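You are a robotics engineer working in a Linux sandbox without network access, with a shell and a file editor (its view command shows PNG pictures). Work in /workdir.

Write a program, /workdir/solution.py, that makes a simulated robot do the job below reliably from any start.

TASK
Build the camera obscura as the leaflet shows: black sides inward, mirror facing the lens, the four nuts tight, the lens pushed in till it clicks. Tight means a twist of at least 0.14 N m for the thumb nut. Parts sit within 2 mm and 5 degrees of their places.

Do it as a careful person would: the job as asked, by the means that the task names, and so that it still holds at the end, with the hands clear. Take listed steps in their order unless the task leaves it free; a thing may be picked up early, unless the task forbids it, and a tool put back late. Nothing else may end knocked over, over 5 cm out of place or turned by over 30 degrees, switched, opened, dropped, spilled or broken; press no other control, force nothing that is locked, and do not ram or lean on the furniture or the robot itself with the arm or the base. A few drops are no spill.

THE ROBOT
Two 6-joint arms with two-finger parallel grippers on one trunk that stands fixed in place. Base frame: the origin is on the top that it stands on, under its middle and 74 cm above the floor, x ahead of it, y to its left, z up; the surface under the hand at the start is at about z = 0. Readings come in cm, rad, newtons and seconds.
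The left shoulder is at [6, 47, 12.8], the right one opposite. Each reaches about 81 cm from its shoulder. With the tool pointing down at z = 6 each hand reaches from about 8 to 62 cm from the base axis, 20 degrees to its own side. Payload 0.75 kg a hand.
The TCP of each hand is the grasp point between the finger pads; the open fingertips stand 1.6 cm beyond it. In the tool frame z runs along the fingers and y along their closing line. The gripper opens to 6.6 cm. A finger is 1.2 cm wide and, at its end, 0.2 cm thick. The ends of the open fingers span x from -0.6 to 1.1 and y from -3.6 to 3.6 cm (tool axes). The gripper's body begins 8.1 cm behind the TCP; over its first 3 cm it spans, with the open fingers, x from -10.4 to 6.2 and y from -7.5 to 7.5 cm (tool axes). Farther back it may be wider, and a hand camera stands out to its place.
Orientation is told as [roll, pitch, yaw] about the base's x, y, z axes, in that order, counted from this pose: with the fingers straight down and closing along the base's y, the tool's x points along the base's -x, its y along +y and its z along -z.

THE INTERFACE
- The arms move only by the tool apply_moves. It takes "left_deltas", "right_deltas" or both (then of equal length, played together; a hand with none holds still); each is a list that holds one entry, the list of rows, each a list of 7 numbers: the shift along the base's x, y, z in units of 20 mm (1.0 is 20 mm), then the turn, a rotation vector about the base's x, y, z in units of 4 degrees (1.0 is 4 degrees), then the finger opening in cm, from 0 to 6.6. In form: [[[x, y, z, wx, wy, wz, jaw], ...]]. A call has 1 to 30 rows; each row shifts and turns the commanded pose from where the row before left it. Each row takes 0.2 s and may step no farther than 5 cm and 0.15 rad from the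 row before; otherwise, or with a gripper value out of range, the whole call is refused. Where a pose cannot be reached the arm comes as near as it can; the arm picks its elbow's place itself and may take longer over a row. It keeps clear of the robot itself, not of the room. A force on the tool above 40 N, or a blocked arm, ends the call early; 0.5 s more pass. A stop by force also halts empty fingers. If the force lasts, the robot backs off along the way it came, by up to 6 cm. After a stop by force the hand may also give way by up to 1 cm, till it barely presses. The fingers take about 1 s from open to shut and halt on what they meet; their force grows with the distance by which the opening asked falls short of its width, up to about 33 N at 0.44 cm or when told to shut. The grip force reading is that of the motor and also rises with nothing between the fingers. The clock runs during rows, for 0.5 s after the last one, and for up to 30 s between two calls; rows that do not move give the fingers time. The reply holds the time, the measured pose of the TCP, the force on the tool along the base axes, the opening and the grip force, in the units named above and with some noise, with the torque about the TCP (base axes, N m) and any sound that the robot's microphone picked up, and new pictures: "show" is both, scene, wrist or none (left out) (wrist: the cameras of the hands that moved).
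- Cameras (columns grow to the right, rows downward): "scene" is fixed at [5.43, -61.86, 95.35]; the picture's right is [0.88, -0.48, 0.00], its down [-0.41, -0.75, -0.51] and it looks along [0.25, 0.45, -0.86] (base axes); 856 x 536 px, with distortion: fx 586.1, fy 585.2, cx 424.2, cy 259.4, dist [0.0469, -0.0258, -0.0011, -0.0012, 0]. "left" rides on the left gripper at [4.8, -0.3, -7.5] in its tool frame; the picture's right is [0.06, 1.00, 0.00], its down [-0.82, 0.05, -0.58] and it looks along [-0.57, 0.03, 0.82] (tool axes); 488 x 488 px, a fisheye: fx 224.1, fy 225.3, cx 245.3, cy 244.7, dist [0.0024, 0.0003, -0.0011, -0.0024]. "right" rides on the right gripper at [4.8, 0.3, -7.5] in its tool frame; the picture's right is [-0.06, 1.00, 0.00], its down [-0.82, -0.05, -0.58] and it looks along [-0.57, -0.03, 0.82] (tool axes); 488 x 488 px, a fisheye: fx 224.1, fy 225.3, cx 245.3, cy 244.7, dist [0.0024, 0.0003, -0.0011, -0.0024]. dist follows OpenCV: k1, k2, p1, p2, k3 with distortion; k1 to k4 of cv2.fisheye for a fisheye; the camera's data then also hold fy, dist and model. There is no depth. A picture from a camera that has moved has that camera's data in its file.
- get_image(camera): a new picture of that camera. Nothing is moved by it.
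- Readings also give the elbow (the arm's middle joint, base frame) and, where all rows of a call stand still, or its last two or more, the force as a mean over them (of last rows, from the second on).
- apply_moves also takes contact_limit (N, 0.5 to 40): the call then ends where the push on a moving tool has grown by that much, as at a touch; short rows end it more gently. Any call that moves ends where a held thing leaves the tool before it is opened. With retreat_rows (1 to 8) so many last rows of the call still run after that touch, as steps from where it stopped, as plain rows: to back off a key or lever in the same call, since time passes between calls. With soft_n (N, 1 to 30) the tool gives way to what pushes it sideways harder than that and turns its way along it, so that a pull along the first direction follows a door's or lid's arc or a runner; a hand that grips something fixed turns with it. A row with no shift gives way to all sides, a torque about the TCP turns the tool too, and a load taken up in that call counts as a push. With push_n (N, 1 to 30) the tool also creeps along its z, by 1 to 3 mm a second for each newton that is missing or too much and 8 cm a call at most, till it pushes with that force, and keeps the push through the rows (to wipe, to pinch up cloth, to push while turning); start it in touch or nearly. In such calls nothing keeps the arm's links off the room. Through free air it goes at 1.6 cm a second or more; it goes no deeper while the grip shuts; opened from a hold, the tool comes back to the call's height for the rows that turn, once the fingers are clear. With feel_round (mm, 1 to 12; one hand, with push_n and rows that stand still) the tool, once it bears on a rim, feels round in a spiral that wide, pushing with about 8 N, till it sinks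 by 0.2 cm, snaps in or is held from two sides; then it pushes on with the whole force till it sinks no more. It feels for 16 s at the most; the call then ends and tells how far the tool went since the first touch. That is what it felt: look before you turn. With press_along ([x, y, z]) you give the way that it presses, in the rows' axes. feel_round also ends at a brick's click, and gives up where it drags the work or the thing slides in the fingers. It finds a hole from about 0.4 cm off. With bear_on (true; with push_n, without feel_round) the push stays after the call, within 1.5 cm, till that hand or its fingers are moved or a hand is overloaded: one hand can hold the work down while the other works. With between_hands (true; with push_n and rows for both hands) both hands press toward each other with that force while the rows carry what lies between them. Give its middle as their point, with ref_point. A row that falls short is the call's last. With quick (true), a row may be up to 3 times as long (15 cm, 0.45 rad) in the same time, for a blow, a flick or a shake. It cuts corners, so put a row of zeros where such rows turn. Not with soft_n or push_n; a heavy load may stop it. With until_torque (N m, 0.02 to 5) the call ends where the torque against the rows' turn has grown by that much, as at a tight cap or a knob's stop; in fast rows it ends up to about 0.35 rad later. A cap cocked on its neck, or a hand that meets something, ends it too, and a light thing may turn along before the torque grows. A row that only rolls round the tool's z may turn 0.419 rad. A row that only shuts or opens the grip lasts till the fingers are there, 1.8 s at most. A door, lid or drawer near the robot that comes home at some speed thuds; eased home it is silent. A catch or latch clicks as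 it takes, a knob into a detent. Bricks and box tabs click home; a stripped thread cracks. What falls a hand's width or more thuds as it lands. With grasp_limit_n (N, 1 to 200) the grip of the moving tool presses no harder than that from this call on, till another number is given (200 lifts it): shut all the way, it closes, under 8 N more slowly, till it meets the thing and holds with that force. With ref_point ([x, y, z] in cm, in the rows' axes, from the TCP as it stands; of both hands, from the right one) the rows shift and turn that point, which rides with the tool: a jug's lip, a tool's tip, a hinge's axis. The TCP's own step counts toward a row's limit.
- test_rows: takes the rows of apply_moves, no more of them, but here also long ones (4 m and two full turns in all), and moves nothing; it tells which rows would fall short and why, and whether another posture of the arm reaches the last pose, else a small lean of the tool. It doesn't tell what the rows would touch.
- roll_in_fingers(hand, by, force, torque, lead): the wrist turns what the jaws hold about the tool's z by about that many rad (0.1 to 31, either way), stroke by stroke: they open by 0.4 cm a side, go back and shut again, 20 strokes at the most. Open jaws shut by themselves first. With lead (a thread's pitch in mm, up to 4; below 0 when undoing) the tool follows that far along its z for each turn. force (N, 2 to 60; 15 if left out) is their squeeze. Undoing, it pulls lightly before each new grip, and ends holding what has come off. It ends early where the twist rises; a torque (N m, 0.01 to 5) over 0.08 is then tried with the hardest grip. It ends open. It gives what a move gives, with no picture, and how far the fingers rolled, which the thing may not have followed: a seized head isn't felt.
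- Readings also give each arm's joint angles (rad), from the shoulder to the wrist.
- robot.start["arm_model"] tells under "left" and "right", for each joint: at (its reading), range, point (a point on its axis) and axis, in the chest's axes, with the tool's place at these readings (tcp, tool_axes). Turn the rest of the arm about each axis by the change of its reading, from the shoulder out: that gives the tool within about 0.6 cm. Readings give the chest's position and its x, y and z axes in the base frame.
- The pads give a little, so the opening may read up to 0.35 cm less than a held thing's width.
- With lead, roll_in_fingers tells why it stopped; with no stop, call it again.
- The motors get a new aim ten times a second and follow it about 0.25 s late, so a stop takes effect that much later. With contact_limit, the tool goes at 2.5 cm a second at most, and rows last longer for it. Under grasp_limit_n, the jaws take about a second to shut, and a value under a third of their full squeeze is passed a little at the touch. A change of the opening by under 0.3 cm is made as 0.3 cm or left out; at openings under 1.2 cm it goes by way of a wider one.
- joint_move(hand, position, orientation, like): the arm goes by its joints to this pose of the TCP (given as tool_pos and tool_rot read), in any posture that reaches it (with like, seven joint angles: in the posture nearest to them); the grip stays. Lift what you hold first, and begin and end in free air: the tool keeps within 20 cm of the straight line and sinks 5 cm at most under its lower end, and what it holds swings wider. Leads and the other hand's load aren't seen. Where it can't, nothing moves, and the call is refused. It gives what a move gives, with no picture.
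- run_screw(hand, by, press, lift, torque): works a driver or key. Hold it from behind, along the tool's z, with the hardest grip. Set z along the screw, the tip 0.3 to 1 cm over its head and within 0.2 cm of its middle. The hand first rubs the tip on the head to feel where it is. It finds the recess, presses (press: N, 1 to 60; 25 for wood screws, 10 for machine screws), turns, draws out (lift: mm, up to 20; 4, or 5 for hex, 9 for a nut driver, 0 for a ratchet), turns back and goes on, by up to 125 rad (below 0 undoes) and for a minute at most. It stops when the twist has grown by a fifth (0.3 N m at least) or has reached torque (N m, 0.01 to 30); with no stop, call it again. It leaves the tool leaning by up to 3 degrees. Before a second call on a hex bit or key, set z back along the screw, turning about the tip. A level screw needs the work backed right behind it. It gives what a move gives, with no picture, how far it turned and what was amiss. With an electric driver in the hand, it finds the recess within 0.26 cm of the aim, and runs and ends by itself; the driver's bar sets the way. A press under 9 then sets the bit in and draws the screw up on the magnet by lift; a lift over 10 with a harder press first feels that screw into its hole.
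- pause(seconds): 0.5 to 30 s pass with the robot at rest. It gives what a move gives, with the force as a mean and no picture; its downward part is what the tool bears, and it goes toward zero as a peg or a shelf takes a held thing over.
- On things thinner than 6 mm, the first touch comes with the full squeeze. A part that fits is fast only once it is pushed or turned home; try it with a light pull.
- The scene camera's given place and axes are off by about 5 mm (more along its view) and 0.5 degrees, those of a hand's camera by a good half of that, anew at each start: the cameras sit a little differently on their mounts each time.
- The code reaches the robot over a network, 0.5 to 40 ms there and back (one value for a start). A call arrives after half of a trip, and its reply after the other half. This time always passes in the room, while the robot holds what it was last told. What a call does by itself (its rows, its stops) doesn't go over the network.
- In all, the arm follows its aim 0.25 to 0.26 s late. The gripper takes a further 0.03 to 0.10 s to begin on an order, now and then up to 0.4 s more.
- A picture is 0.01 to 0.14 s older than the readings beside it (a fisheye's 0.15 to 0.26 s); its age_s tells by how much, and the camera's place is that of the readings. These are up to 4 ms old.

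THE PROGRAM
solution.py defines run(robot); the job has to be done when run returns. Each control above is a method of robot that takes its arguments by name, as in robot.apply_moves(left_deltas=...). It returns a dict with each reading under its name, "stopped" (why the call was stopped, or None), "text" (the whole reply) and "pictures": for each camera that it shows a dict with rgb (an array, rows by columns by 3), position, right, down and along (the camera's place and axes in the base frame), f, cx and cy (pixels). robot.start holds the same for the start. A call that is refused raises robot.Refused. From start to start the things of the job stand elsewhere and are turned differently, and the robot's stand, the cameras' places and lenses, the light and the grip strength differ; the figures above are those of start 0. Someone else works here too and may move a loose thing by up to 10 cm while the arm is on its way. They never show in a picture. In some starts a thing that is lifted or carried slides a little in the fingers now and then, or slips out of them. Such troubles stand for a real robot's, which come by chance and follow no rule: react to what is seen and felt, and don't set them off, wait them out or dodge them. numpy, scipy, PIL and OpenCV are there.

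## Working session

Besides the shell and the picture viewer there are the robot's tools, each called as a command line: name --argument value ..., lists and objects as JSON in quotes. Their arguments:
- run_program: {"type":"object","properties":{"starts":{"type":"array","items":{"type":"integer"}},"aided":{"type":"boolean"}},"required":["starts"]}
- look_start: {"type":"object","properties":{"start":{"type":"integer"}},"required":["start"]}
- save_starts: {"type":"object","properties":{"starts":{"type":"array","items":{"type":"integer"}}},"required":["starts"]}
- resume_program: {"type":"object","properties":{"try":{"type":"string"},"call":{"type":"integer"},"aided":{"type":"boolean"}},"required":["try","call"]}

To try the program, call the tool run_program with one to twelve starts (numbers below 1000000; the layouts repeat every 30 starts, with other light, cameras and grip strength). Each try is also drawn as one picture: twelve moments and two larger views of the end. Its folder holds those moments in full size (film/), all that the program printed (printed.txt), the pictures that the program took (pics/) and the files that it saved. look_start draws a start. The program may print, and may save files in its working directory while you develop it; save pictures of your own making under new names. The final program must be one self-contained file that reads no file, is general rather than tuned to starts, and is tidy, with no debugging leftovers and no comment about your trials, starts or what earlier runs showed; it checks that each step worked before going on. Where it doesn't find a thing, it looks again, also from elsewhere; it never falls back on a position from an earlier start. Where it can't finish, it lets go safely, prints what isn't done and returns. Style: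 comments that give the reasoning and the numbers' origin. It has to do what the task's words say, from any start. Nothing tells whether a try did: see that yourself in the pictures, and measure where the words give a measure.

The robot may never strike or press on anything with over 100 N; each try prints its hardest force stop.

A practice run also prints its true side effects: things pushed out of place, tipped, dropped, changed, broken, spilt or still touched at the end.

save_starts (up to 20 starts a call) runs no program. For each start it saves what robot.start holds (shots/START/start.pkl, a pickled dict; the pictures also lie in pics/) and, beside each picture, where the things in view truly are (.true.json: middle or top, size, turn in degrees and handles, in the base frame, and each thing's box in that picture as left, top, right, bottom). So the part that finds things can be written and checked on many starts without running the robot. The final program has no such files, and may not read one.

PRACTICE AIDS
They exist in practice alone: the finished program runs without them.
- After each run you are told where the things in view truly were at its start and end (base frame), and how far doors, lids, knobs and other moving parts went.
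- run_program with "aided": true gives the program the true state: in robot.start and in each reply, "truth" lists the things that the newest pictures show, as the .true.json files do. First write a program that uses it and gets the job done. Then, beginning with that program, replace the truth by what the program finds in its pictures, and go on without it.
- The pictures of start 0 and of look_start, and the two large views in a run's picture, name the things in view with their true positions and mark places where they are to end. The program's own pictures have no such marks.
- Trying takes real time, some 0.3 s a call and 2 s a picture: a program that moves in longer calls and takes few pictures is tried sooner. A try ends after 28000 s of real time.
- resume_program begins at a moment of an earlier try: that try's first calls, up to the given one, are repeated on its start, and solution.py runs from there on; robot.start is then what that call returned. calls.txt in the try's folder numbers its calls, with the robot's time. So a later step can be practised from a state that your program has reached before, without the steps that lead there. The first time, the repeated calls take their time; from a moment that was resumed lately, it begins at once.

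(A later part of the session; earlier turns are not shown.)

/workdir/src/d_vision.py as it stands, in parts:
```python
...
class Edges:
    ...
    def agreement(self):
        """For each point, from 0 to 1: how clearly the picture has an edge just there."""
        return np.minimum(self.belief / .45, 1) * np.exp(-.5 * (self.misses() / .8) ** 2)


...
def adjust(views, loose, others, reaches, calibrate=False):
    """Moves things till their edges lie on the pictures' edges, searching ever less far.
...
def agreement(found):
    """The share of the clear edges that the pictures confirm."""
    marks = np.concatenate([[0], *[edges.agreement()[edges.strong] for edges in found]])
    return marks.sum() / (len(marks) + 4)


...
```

```bash
cd /workdir; ls -la . src dev; wc -c src/*.py
```

```text
.:
total 3404
drwxr-xr-x  8 agent agent    4096 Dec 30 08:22 .
drwxr-xr-x 22 root  root     4096 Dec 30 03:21 ..
-rw-r--r--  1 agent agent 2280618 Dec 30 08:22 a.png
-rw-r--r--  1 agent agent 1157081 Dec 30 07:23 b.png
drwxr-xr-x  3 agent agent    4096 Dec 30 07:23 dev
drwxr-xr-x  2 agent agent    4096 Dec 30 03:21 pics
drwxr-xr-x 73 agent agent    4096 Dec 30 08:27 runs
drwxr-xr-x 32 agent agent    4096 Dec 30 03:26 shots
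-rw-r--r--  1 agent agent    1284 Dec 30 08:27 solution.py
drwxr-xr-x  3 agent agent    4096 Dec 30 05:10 src
drwxr-xr-x  3 agent agent    4096 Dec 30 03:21 start0

dev:
total 247324
drwxr-xr-x 3 agent agent     4096 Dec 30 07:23 .
drwxr-xr-x 8 agent agent     4096 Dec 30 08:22 ..
drwxr-xr-x 2 agent agent     4096 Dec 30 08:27 __pycache__
-rw-r--r-- 1 agent agent  2485727 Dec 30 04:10 a.png
-rw-r--r-- 1 agent agent     2667 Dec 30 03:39 arm0.py
-rw-r--r-- 1 agent agent  1552552 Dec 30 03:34 b.png
-rw-r--r-- 1 agent agent     3391 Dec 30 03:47 cal.py
-rw-r--r-- 1 agent agent 30913144 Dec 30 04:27 cal22.pkl
-rw-r--r-- 1 agent agent 30913425 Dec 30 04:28 cal28.pkl
-rw-r--r-- 1 agent agent 30913427 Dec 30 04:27 cal3.pkl
-rw-r--r-- 1 agent agent 30913149 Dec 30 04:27 cal5.pkl
-rw-r--r-- 1 agent agent 30118773 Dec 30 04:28 cal6.pkl
-rw-r--r-- 1 agent agent 30913435 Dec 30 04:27 cal8.pkl
-rw-r--r-- 1 agent agent 44106138 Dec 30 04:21 close.pkl
-rw-r--r-- 1 agent agent      433 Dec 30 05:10 dbg.py
-rw-r--r-- 1 agent agent     2288 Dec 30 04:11 dv.py
-rw-r--r-- 1 agent agent    33726 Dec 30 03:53 errs.pkl
-rw-r--r-- 1 agent agent     1184 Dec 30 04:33 fake.py
-rw-r--r-- 1 agent agent     2037 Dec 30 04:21 fitshape.py
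-rw-r--r-- 1 agent agent     2872 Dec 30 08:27 harness.py
-rw-r--r-- 1 agent agent      655 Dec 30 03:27 mont.py
-rw-r--r-- 1 agent agent  4046639 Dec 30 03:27 mont0.png
-rw-r--r-- 1 agent agent  4185517 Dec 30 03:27 mont1.png
-rw-r--r-- 1 agent agent  4040621 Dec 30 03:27 mont2.png
-rw-r--r-- 1 agent agent  3988354 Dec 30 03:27 mont3.png
-rw-r--r-- 1 agent agent  3892424 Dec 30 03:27 mont4.png
-rw-r--r-- 1 agent agent     1638 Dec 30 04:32 o1
-rw-r--r-- 1 agent agent     1616 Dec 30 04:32 o2
-rw-r--r-- 1 agent agent     2036 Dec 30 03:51 parts.py
-rw-r--r-- 1 agent agent      607 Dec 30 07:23 pics.py
-rw-r--r-- 1 agent agent      822 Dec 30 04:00 plot.py
-rw-r--r-- 1 agent agent      784 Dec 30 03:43 t1.py
-rw-r--r-- 1 agent agent      945 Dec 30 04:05 t10.py
-rw-r--r-- 1 agent agent      435 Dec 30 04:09 t11.py
-rw-r--r-- 1 agent agent      604 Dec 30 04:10 t12.py
-rw-r--r-- 1 agent agent     1156 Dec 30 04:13 t13.py
-rw-r--r-- 1 agent agent      449 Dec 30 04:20 t14.py
-rw-r--r-- 1 agent agent     1710 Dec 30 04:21 t15.py
-rw-r--r-- 1 agent agent     1607 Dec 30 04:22 t16.py
-rw-r--r-- 1 agent agent      746 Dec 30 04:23 t17.py
-rw-r--r-- 1 agent agent     1794 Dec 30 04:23 t18.py
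-rw-r--r-- 1 agent agent     1277 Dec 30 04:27 t19.py
-rw-r--r-- 1 agent agent     1429 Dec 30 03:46 t2.py
-rw-r--r-- 1 agent agent      965 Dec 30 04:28 t20.py
-rw-r--r-- 1 agent agent      965 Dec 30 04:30 t21.py
-rw-r--r-- 1 agent agent      720 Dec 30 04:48 t22.py
-rw-r--r-- 1 agent agent      856 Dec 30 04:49 t23.py
-rw-r--r-- 1 agent agent      968 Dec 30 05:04 t24.py
-rw-r--r-- 1 agent agent     3885 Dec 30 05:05 t25.py
-rw-r--r-- 1 agent agent      650 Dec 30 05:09 t26.py
-rw-r--r-- 1 agent agent      725 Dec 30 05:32 t27.py
-rw-r--r-- 1 agent agent      818 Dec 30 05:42 t28.py
-rw-r--r-- 1 agent agent      778 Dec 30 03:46 t3.py
-rw-r--r-- 1 agent agent      970 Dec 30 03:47 t4.py
-rw-r--r-- 1 agent agent     1445 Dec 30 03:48 t5.py
-rw-r--r-- 1 agent agent     3685 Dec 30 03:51 t6.py
-rw-r--r-- 1 agent agent     1421 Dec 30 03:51 t7.py
-rw-r--r-- 1 agent agent     1766 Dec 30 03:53 t8.py
-rw-r--r-- 1 agent agent      656 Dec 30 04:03 t9.py
-rw-r--r-- 1 agent agent      751 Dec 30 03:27 tab.py
-rw-r--r-- 1 agent agent     1780 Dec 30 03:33 u.py
-rw-r--r-- 1 agent agent    10552 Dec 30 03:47 vis.py

src:
total 29864
drwxr-xr-x 3 agent agent     4096 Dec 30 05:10 .
drwxr-xr-x 8 agent agent     4096 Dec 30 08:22 ..
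drwxr-xr-x 2 agent agent     4096 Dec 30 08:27 __pycache__
-rw-r--r-- 1 agent agent     1591 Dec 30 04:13 a_geo.py
-rw-r--r-- 1 agent agent     5324 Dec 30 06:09 b_arm.py
-rw-r--r-- 1 agent agent    11609 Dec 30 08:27 c_shapes.py
-rw-r--r-- 1 agent agent 30477649 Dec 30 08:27 d_vision.py
-rw-r--r-- 1 agent agent    13419 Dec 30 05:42 e_find.py
-rw-r--r-- 1 agent agent    12495 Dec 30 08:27 f_rig.py
-rw-r--r-- 1 agent agent     4596 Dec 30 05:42 g_survey.py
-rw-r--r-- 1 agent agent     7676 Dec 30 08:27 h_plan.py
-rw-r--r-- 1 agent agent    12388 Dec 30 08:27 i_hand.py
    1591 src/a_geo.py
    5324 src/b_arm.py
   11609 src/c_shapes.py
30477649 src/d_vision.py
   13419 src/e_find.py
   12495 src/f_rig.py
    4596 src/g_survey.py
    7676 src/h_plan.py
   12388 src/i_hand.py
30546747 total
```

```bash
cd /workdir
python - <<'E'
s=open('src/d_vision.py').read()
i=s.index('fdef adjust(')
new=s[:i]
orig=s.replace(new,'')
print(len(new),len(orig))
open('/tmp/new_adjust.txt','w').write(new)
open('/tmp/d_vision_orig.py','w').write(orig)
a=orig.index('\ndef adjust(')+1; b=orig.index('\ndef agreement(')+1
fixed=orig[:a]+new+orig[b:]
open('src/d_vision.py','w').write(fixed)
E
cat src/a_geo.py src/b_arm.py src/d_vision.py; git init -q . 2>/dev/null; echo done
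```

```text
2649 11500
import functools
import itertools

import cv2
import numpy as np
from scipy.spatial.transform import Rotation

# ---------------------------------------------------------------- frames (cm, rad)

EYE = np.eye(4)
DEG = np.pi / 180


def frame(place=(0, 0, 0), axes=EYE[:3, :3]):
    T = EYE.copy()
    T[:3, :3], T[:3, 3] = axes, place
    return T


def turn(vector):
    return cv2.Rodrigues(np.array(vector, float))[0]


def twist(six):
    """A shift and a rotation vector as a frame."""
    return frame(six[:3], turn(six[3:]))


def untwist(T):
    return np.r_[T[:3, 3], Rotation.from_matrix(T[:3, :3]).as_rotvec()]


def shift(x=0., y=0., z=0.):
    return frame((x, y, z))


def about(axis, angle):
    c, s, T = np.cos(angle), np.sin(angle), EYE.copy()
    i, j = (axis + 1) % 3, (axis + 2) % 3
    T[i, i], T[i, j], T[j, i], T[j, j] = c, -s, s, c
    return T


def flat(x, y, yaw, z=0.):
    return shift(x, y, z) @ about(2, yaw)


def yaw_of(T):
    return np.arctan2(T[1, 0], T[0, 0])


def inv(T):
    return frame(-T[:3, 3] @ T[:3, :3], T[:3, :3].T)


def at(T, points):
    return np.asarray(points, float) @ T[:3, :3].T + T[:3, 3]


def norm(v):
    return np.sqrt(np.square(v).sum(-1))


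def unit(v):
    return v / (norm(v)[..., None] + 1e-12)


def wrap(angle):
    return (angle + np.pi) % (2 * np.pi) - np.pi


def offset(A, B):
    """The shift and the turn, along the base's axes, that lead from frame A to frame B."""
    return np.r_[B[:3, 3] - A[:3, 3], untwist(B @ inv(A))[3:]]


def moved(T, six):
    return frame(T[:3, 3] + six[:3], turn(six[3:]) @ T[:3, :3])
from a_geo import *

# ---------------------------------------------------------------- arms

DOWN = about(1, np.pi)  # the tool's axes where its orientation reads zero
OPEN = 6.6
# Link lengths and joint ranges as in robot.start["arm_model"], without its locked third joint.
ELBOW_OUT, UPPER_ARM, FOREARM, HAND = 5.95, 30., 30., 19.98
LOW = np.array([-3.05, -1.81, .03, -3.05, -1.83, -3.05])
HIGH = np.array([3.05, 1.22, 3.10, 3.05, 2.19, 3.05])
PLAY = np.array([3, 10.3, 7.5, 2.5, 3, 3.5]) * 1e-3  # the joints' usual dead zones, either way; each arm learns its own
# The true tool differs from the read one by an offset of each joint, a sag of five joints per
# N m of weight, a shift and tilt of the shoulder, and a shift and turn of the tool. These are
# the expected sizes of those 22 numbers; their values are measured anew with the cameras.
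ERROR_SIZE = np.r_[np.array([1, 1.2, 1.5, 3, 3, 3, .1, .3, .8, .8, .8]) * DEG,
                   .6, .3, .6, .3 * DEG, .3 * DEG, .15, .1, .3, [.25 * DEG] * 3]


def links(q):
    """Frames of the upper arm, forearm and tool, seen from the shoulder."""
    upper = about(2, q[0]) @ about(1, q[1])
    fore = upper @ shift(ELBOW_OUT, 0, UPPER_ARM) @ about(1, q[2])
    wrist = fore @ shift(z=FOREARM) @ about(2, q[3]) @ about(1, q[4]) @ about(2, q[5])
    return upper, fore, wrist @ shift(z=HAND)


def joint_angles(T):
    """The elbow-up inverse of links(); None beyond reach."""
    wrist = T[:3, 3] - HAND * T[:3, 2]
    upper, kink = np.hypot(ELBOW_OUT, UPPER_ARM), np.arctan2(ELBOW_OUT, UPPER_ARM)
    cosine = (wrist @ wrist - upper ** 2 - FOREARM ** 2) / (2 * upper * FOREARM)
    if abs(cosine) >= 1:
        return None
    bend, waist = np.arccos(cosine), np.arctan2(wrist[1], wrist[0])
    pitch = (np.arctan2(np.hypot(*wrist[:2]), wrist[2]) - kink
             - np.arctan2(FOREARM * np.sin(bend), upper + FOREARM * cosine))
    M = (about(2, waist) @ about(1, pitch + bend + kink)).T @ T
    return np.array([waist, pitch, bend + kink, np.arctan2(M[1, 2], M[0, 2]),
                     np.arccos(np.clip(M[2, 2], -1, 1)), np.arctan2(M[2, 1], -M[2, 0])])


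def weight_torques(q):
    """About what the links' weight (some 0.8 kg each) twists the joints with, in N m."""
    upper, fore, tool = links(q)
    elbow, wrist = fore[:3, 3], at(fore, (0, 0, FOREARM))
    middles = np.array([.7 * elbow, (elbow + wrist) / 2, at(tool, (-1, 0, 8 - HAND))])
    hinges = [(0, 0 * elbow, upper[:3, 1]), (1, elbow, fore[:3, 1]), (2, wrist, fore[:3, 2]),
              (2, wrist, (fore @ about(2, q[3]))[:3, 1]), (2, wrist, tool[:3, 2])]
    levers = [((middles[first:] - point).sum(0), axis) for first, point, axis in hinges]
    return .08 * np.array([lever[0] * axis[1] - lever[1] * axis[0] for lever, axis in levers])


def droop(q):
    """How far below its motor's aim a joint hangs, friction aside."""
    return np.array([0, 4 + 2.8 * weight_torques(q)[0], 6.5, 0, 0, 0]) * 1e-3


class Arm:
    """One arm: its readings, what they truly mean, and where its motors are aimed."""

    def __init__(self, name, start):
        self.name, self.side = name, 1 if name == "left" else -1
        self.shoulder = np.add(start["chest position"], start["arm_model"][name]["point"][1])
        self.error = np.zeros(len(ERROR_SIZE))
        self.note(start)
        self.aim, self.jaw, self.load = self.q, OPEN, None
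        self.play, self.heading = PLAY.copy(), np.zeros(6)
        picture = start["pictures"][name]
        axes = np.stack([picture[key] for key in ("right", "down", "along")], 1)
        self.mount = twist(untwist(inv(self.as_read(self.q)) @ frame(picture["position"], axes)))

    def note(self, reply):
        axes = Rotation.from_euler("xyz", reply[self.name + "_tool_rot"]).as_matrix()
        q = joint_angles(frame(reply[self.name + "_tool_pos"] - self.shoulder, axes) @ DOWN)
        self.q, self.gap = self.q if q is None else q, reply[self.name + "_finger_gap"]

    def stick(self, q):
        """How far each motor's aim has to lead its joint before friction lets go; at the shoulder this grows with the load."""
        return self.play + np.array([0, 1.55e-3 * abs(weight_torques(q)[0]), 0, 0, 0, 0])

    def as_read(self, q):
        return shift(*self.shoulder) @ links(q)[2]

    def stand(self, error):
        return frame(self.shoulder + error[11:14], turn([*error[14:16], 0]))

    def pose(self, q=None, error=None):
        """Where the tool truly is at these readings."""
        q, error = self.q if q is None else q, self.error if error is None else error
        bent = q + error[:6] + np.r_[0, error[6:11] * weight_torques(q)]
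        return self.stand(error) @ links(bent)[2] @ twist(error[16:])

    def angles(self, T):
        """The readings at which the tool is truly at T; None beyond reach."""
        q = joint_angles(inv(self.stand(self.error)) @ T @ inv(twist(self.error[16:])))
        if q is None:
            return None
        q = q - self.error[:6]
        return q - np.r_[0, self.error[6:11] * weight_torques(q)]

    def rows(self, aims):
        """Rows for apply_moves that take the motors' aim through these joint angles."""
        poses = [self.as_read(q) for q in (self.aim, *aims)]
        return [[*(offset(a, b) / np.repeat([2, 4 * DEG], 3)).tolist(), self.jaw] for a, b in zip(poses, poses[1:])]
from c_shapes import *

# ---------------------------------------------------------------- pictures


def cast(things, eye, rays):
    """What each ray meets first: its distance, the normal and stuff there, and which thing (-1: the table)."""
    depth, normals = np.full(len(rays), np.inf), np.tile([0, 0, 1.], (len(rays), 1))
    stuff, which = np.full(len(rays), TABLE), np.full(len(rays), -1)
    for number, thing in enumerate(things):
        way = thing.middle - eye
        slack = way @ way - thing.shape.radius ** 2
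        some = np.nonzero(rays @ way > np.sqrt(slack))[0] if slack > 0 else np.arange(len(rays))
        if len(some):
            axes = thing.T[:3, :3]
            local_eye, local_rays = (eye - thing.T[:3, 3]) @ axes, rays[some] @ axes
            for solid in thing.shape.solids:
                distance, normal, kind = solid.hit(local_eye, local_rays)
                nearer = distance < depth[some]
                met = some[nearer]
                depth[met], normals[met], stuff[met], which[met] = distance[nearer], normal[nearer] @ axes.T, kind[nearer], number
    return depth, normals, stuff, which


class View:
    """A hand camera's picture, placed by the arm's readings."""
    RIM = 240  # the fisheye's circle, in pixels

    def __init__(self, arm, picture, robot=()):
        self.arm, self.q, self.gap, self.slack, self.robot = arm, arm.q, arm.gap, np.zeros(6), robot
        self.focal, self.centre = np.array([picture["f"], picture["fy"]]), np.array([picture["cx"], picture["cy"]])
        self.bend, self.rgb = np.r_[picture["dist"][::-1], 1], picture["rgb"]
        # The table is the brightest large thing in sight; all colours are taken relative to it.
        some = self.rgb[:260:4, ::4].reshape(-1, 3).astype(np.float32)
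        self.white = np.median(some[some.sum(1) >= np.percentile(some.sum(1), 70)], 0)
        self.fingers = Shape(*sum(fingers(self.gap), []), RAIL)
        self.place()

    def place(self):
        self.tool = self.arm.pose(self.q)
        self.T = self.tool @ self.arm.mount @ twist(self.slack)
        self.eye, self.hand = self.T[:3, 3], Thing(self.fingers, self.T @ inv(self.arm.mount))

    def pixels(self, points):
        """Of points in the camera's own axes."""
        radius = np.hypot(points[..., 0], points[..., 1]) + 1e-9
        angle = np.arctan2(radius, points[..., 2])
        return points[..., :2] * (angle * np.polyval(self.bend, np.minimum(angle ** 2, 2)) / radius)[..., None] * self.focal + self.centre

    def project(self, points):
        return self.pixels(at(inv(self.T), points))

    def rays(self, pixels):
        plain = (pixels - self.centre) / self.focal
        angle = radius = norm(plain) + 1e-9
        for _ in range(2):
            angle = radius / np.polyval(self.bend, np.minimum(angle ** 2, 2))
        return np.c_[plain * (np.sin(angle) / radius)[:, None], np.cos(angle)] @ self.T[:3, :3].T

    def shows(self, pixels):
        return norm(pixels - 243.5) < self.RIM

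    def edges(self, thing, others, step=3.):
        """Points on the thing's visible edges, with the change of colour expected across each."""
        to_camera = inv(self.T) @ thing.T
        middle = at(to_camera, thing.shape.middle)
        if np.arccos(middle[2] / norm(middle)) - thing.shape.radius / norm(middle) > 1.1:
            return None
        eye = at(inv(thing.T), self.eye)
        lines = np.vstack([solid.outline(eye) for solid in thing.shape.solids])
        ends = self.pixels(at(to_camera, lines))
        points, ways = spread(lines, norm(ends[:, 1] - ends[:, 0]), step)
        pixels = self.pixels(at(to_camera, points))
        points, ways, pixels = [a[self.shows(pixels)] for a in (points, ways, pixels)]
        if len(points) < 8:
            return None
        across = unit(self.pixels(at(to_camera, points + .01 * ways)) - pixels)[:, ::-1] * [-1, 1]
        # Rays half a pixel to either side of each point tell what lies there, a third whether it is hidden.
        sight = at(thing.T, points) - self.eye
        rays = np.vstack([self.rays(pixels - across / 2), self.rays(pixels + across / 2), unit(sight)])
        scene = [thing, *[other for other in others if other is not thing], self.hand]
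        depth, normals, stuff, which = [a.reshape(3, len(points), *a.shape[1:]) for a in cast(scene, self.eye, rays)]
        met = np.minimum(depth, 1e3)[..., None] * rays.reshape(3, -1, 3)
        crease = ((normals[0] * normals[1]).sum(1) < .8) | (np.abs(((met[0] - met[1]) * normals[0]).sum(1)) > .1)
        seen = (depth[2] > norm(sight) - .05) & (which[:2] == 0).any(0) & (crease | (stuff[0] != stuff[1]))
        seen &= ~((which[:2] > 0) & (depth[:2] < norm(sight) - 1)).any(0)
        colour = TINT[stuff] * (.75 + .25 * normals[..., 2:])
        change = (colour[1] - colour[0]) * (stuff[:2] != ANY).all(0)[:, None]
        return Edges(self, thing, points[seen], across[seen], change[seen]) if seen.sum() >= 8 else None


class Edges:
    """Points on a thing's edges in one view, and where the picture really has them."""

    def __init__(self, view, thing, points, across, change):
        self.view, self.thing, self.points, self.across, self.change = view, thing, points, across, change
        self.strong = norm(change) > .2

    def in_camera(self):
        return at(inv(self.view.T) @ self.thing.T, self.points)

    def match(self, reach):
        """Looks across each edge, so many pixels far, for the expected change of colour."""
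        pixels, steps = self.view.pixels(self.in_camera()), np.arange(-reach - 1.5, reach + 1.51, .5)
        line = pixels[:, None] + steps[:, None] * self.across[:, None]
        strip = (line[:, None] + np.array([-1, 0, 1])[:, None, None] * (self.across[:, ::-1] * [1, -1])[:, None, None])
        colours = cv2.remap(self.view.rgb, strip.reshape(len(line), -1, 2).astype(np.float32), None, cv2.INTER_LINEAR)
        colours = colours.reshape(len(line), 3, -1, 3).mean(1) / self.view.white
        slope, steps = colours[:, 3:] - colours[:, :-3], (steps[3:] + steps[:-3]) / 2
        answer = np.where(self.strong[:, None], (slope * unit(self.change)[:, None]).sum(2), norm(slope))
        inner, half = answer[:, 1:-1], np.maximum(.35 * norm(self.change), .08)
        peaks = (inner >= answer[:, :-2]) & (inner > answer[:, 2:]) & (inner > .03)
        belief = np.where(peaks, inner / (np.abs(inner) + half[:, None]), 0)
        best, rows = (belief * np.exp(-.72 * (steps[1:-1] / reach) ** 2)).argmax(1), np.arange(len(line))
        a, b, c = [answer[rows, best + k] for k in range(3)]
        self.goal = (pixels * self.across).sum(1) + steps[best + 1] + .25 * (a - c) / np.minimum(a - 2 * b + c, -1e-6)
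        self.belief = belief[rows, best]
        self.weight = self.belief * np.where(self.strong, 1, .4)

    def misses(self):
        return self.goal - (self.view.pixels(self.in_camera()) * self.across).sum(1)

    def equations(self, scale):
        """Normal equations for a shift and turn of the camera; points far off count little."""
        points = self.in_camera()
        level = (self.view.pixels(points + 1e-4 * np.r_[np.zeros((1, 3)), np.eye(3)][:, None]) * self.across).sum(2)
        slope, miss = (level[1:] - level[0]).T / 1e-4, self.goal - level[0]
        J = -np.c_[slope, np.cross(points, slope)]
        weighted = J.T * (self.weight / (1 + (miss / scale) ** 2))
        return weighted @ J, weighted @ miss

    def agreement(self):
        """For each point, from 0 to 1: how clearly the picture has an edge just there."""
        return np.minimum(self.belief / .45, 1) * np.exp(-.5 * (self.misses() / .8) ** 2)


def carried(T):
    """Takes a shift and turn in frame T's axes to the axes that T is given in."""
    axes = T[:3, :3]
    return np.block([[axes, np.cross(T[:3, 3], axes.T).T], [np.zeros((3, 3)), axes]])


# How far one picture's camera may lie from where the calibrated arm puts it (cm, rad).
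CAMERA_SLACK = np.repeat([.06, .15 * DEG], 3)


def adjust(views, loose, others, reaches, calibrate=False, shaky={}):
    """Moves things till their edges lie on the pictures' edges, searching ever less far.

    loose maps each thing to how far it may shift and turn along the axes of its pivot, shaky does the same for
    cameras. With calibrate, the arms' errors are found too. Gives the edges as last matched.
    """
    arms = list(dict.fromkeys(view.arm for view in views)) if calibrate else []
    shaky = dict.fromkeys(views, CAMERA_SLACK) if calibrate else shaky
    sizes = {**loose, **dict.fromkeys(arms, ERROR_SIZE), **shaky}
    ends = np.cumsum([len(size) for size in sizes.values()])
    index = {key: np.arange(end - len(sizes[key]), end) for key, end in zip(sizes, ends)}
    stiffness, guess = 1 / np.square(np.concatenate(list(sizes.values()))), {thing: thing.T for thing in loose}
    owner = {member: thing for thing in loose for member in thing.members}
    x = np.concatenate([np.zeros(6 * len(loose)), *[arm.error for arm in arms], *[view.slack for view in shaky]])
    for number, reach in enumerate(reaches):
        if number % 2 == 0:
            found = [view.edges(member, [*owner, *others]) for view in views for member in owner]
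            found = [edges for edges in found if edges]
            levers = {view: np.array([untwist(inv(view.tool @ view.arm.mount) @ view.arm.pose(view.q, view.arm.error + nudge)
                                              @ view.arm.mount) for nudge in 1e-5 * np.eye(len(ERROR_SIZE))]).T / 1e-5
                      for view in views if calibrate}
        for edges in found:
            edges.match(reach)
        for scale in np.maximum(reach * np.array([.6, .3, .15]), .5):
            H, g = np.diag(stiffness), -stiffness * x
            for edges in found:
                view, thing, (A, b) = edges.view, owner[edges.thing], edges.equations(scale)
                M, where = -carried(inv(view.T) @ thing.T @ thing.pivot), index[thing]
                if calibrate:
                    M, where = np.c_[M, levers[view]], np.r_[where, index[view.arm]]
                if view in shaky:
                    M, where = np.c_[M, np.eye(6)], np.r_[where, index[view]]
                H[np.ix_(where, where)] += M.T @ A @ M
                g[where] += M.T @ b
            x = x + np.linalg.solve(H, g)
            for thing in loose:
                thing.put(guess[thing] @ thing.pivot @ twist(x[index[thing]]) @ inv(thing.pivot))
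            for arm in arms:
                arm.error = x[index[arm]]
            for view in shaky:
                view.slack = x[index[view]]
                view.place()
    return found


def agreement(found):
    """The share of the clear edges that the pictures confirm."""
    marks = np.concatenate([[0], *[edges.agreement()[edges.strong] for edges in found]])
    return marks.sum() / (len(marks) + 4)


def centre_camera(arm, views):
    """The camera sits a few millimetres off its given place; the fingers in its pictures tell by how much."""
    corrections = []
    for view in views:
        blades = fingers(view.gap)[0]
        for blade in blades:
            blade.lines = blade.lines[[4, 5, 8, 10]]  # the tip's and the two long edges that are sharp
        model, view.hand = Thing(Shape(*blades), view.tool), Thing(Shape(RAIL), view.tool)
        fit = agreement(adjust([view], {model: np.repeat([.3, .003], 3)}, [], (14, 10, 6, 4, 2, 1.5)))
        corrections.append((fit, untwist(inv(model.T) @ view.tool)))
    best = sorted(corrections, key=lambda pair: -pair[0])[:5]
    arm.mount = twist(np.median([six for _, six in best], 0)) @ arm.mount
    for view in views:
        view.place()
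done
```

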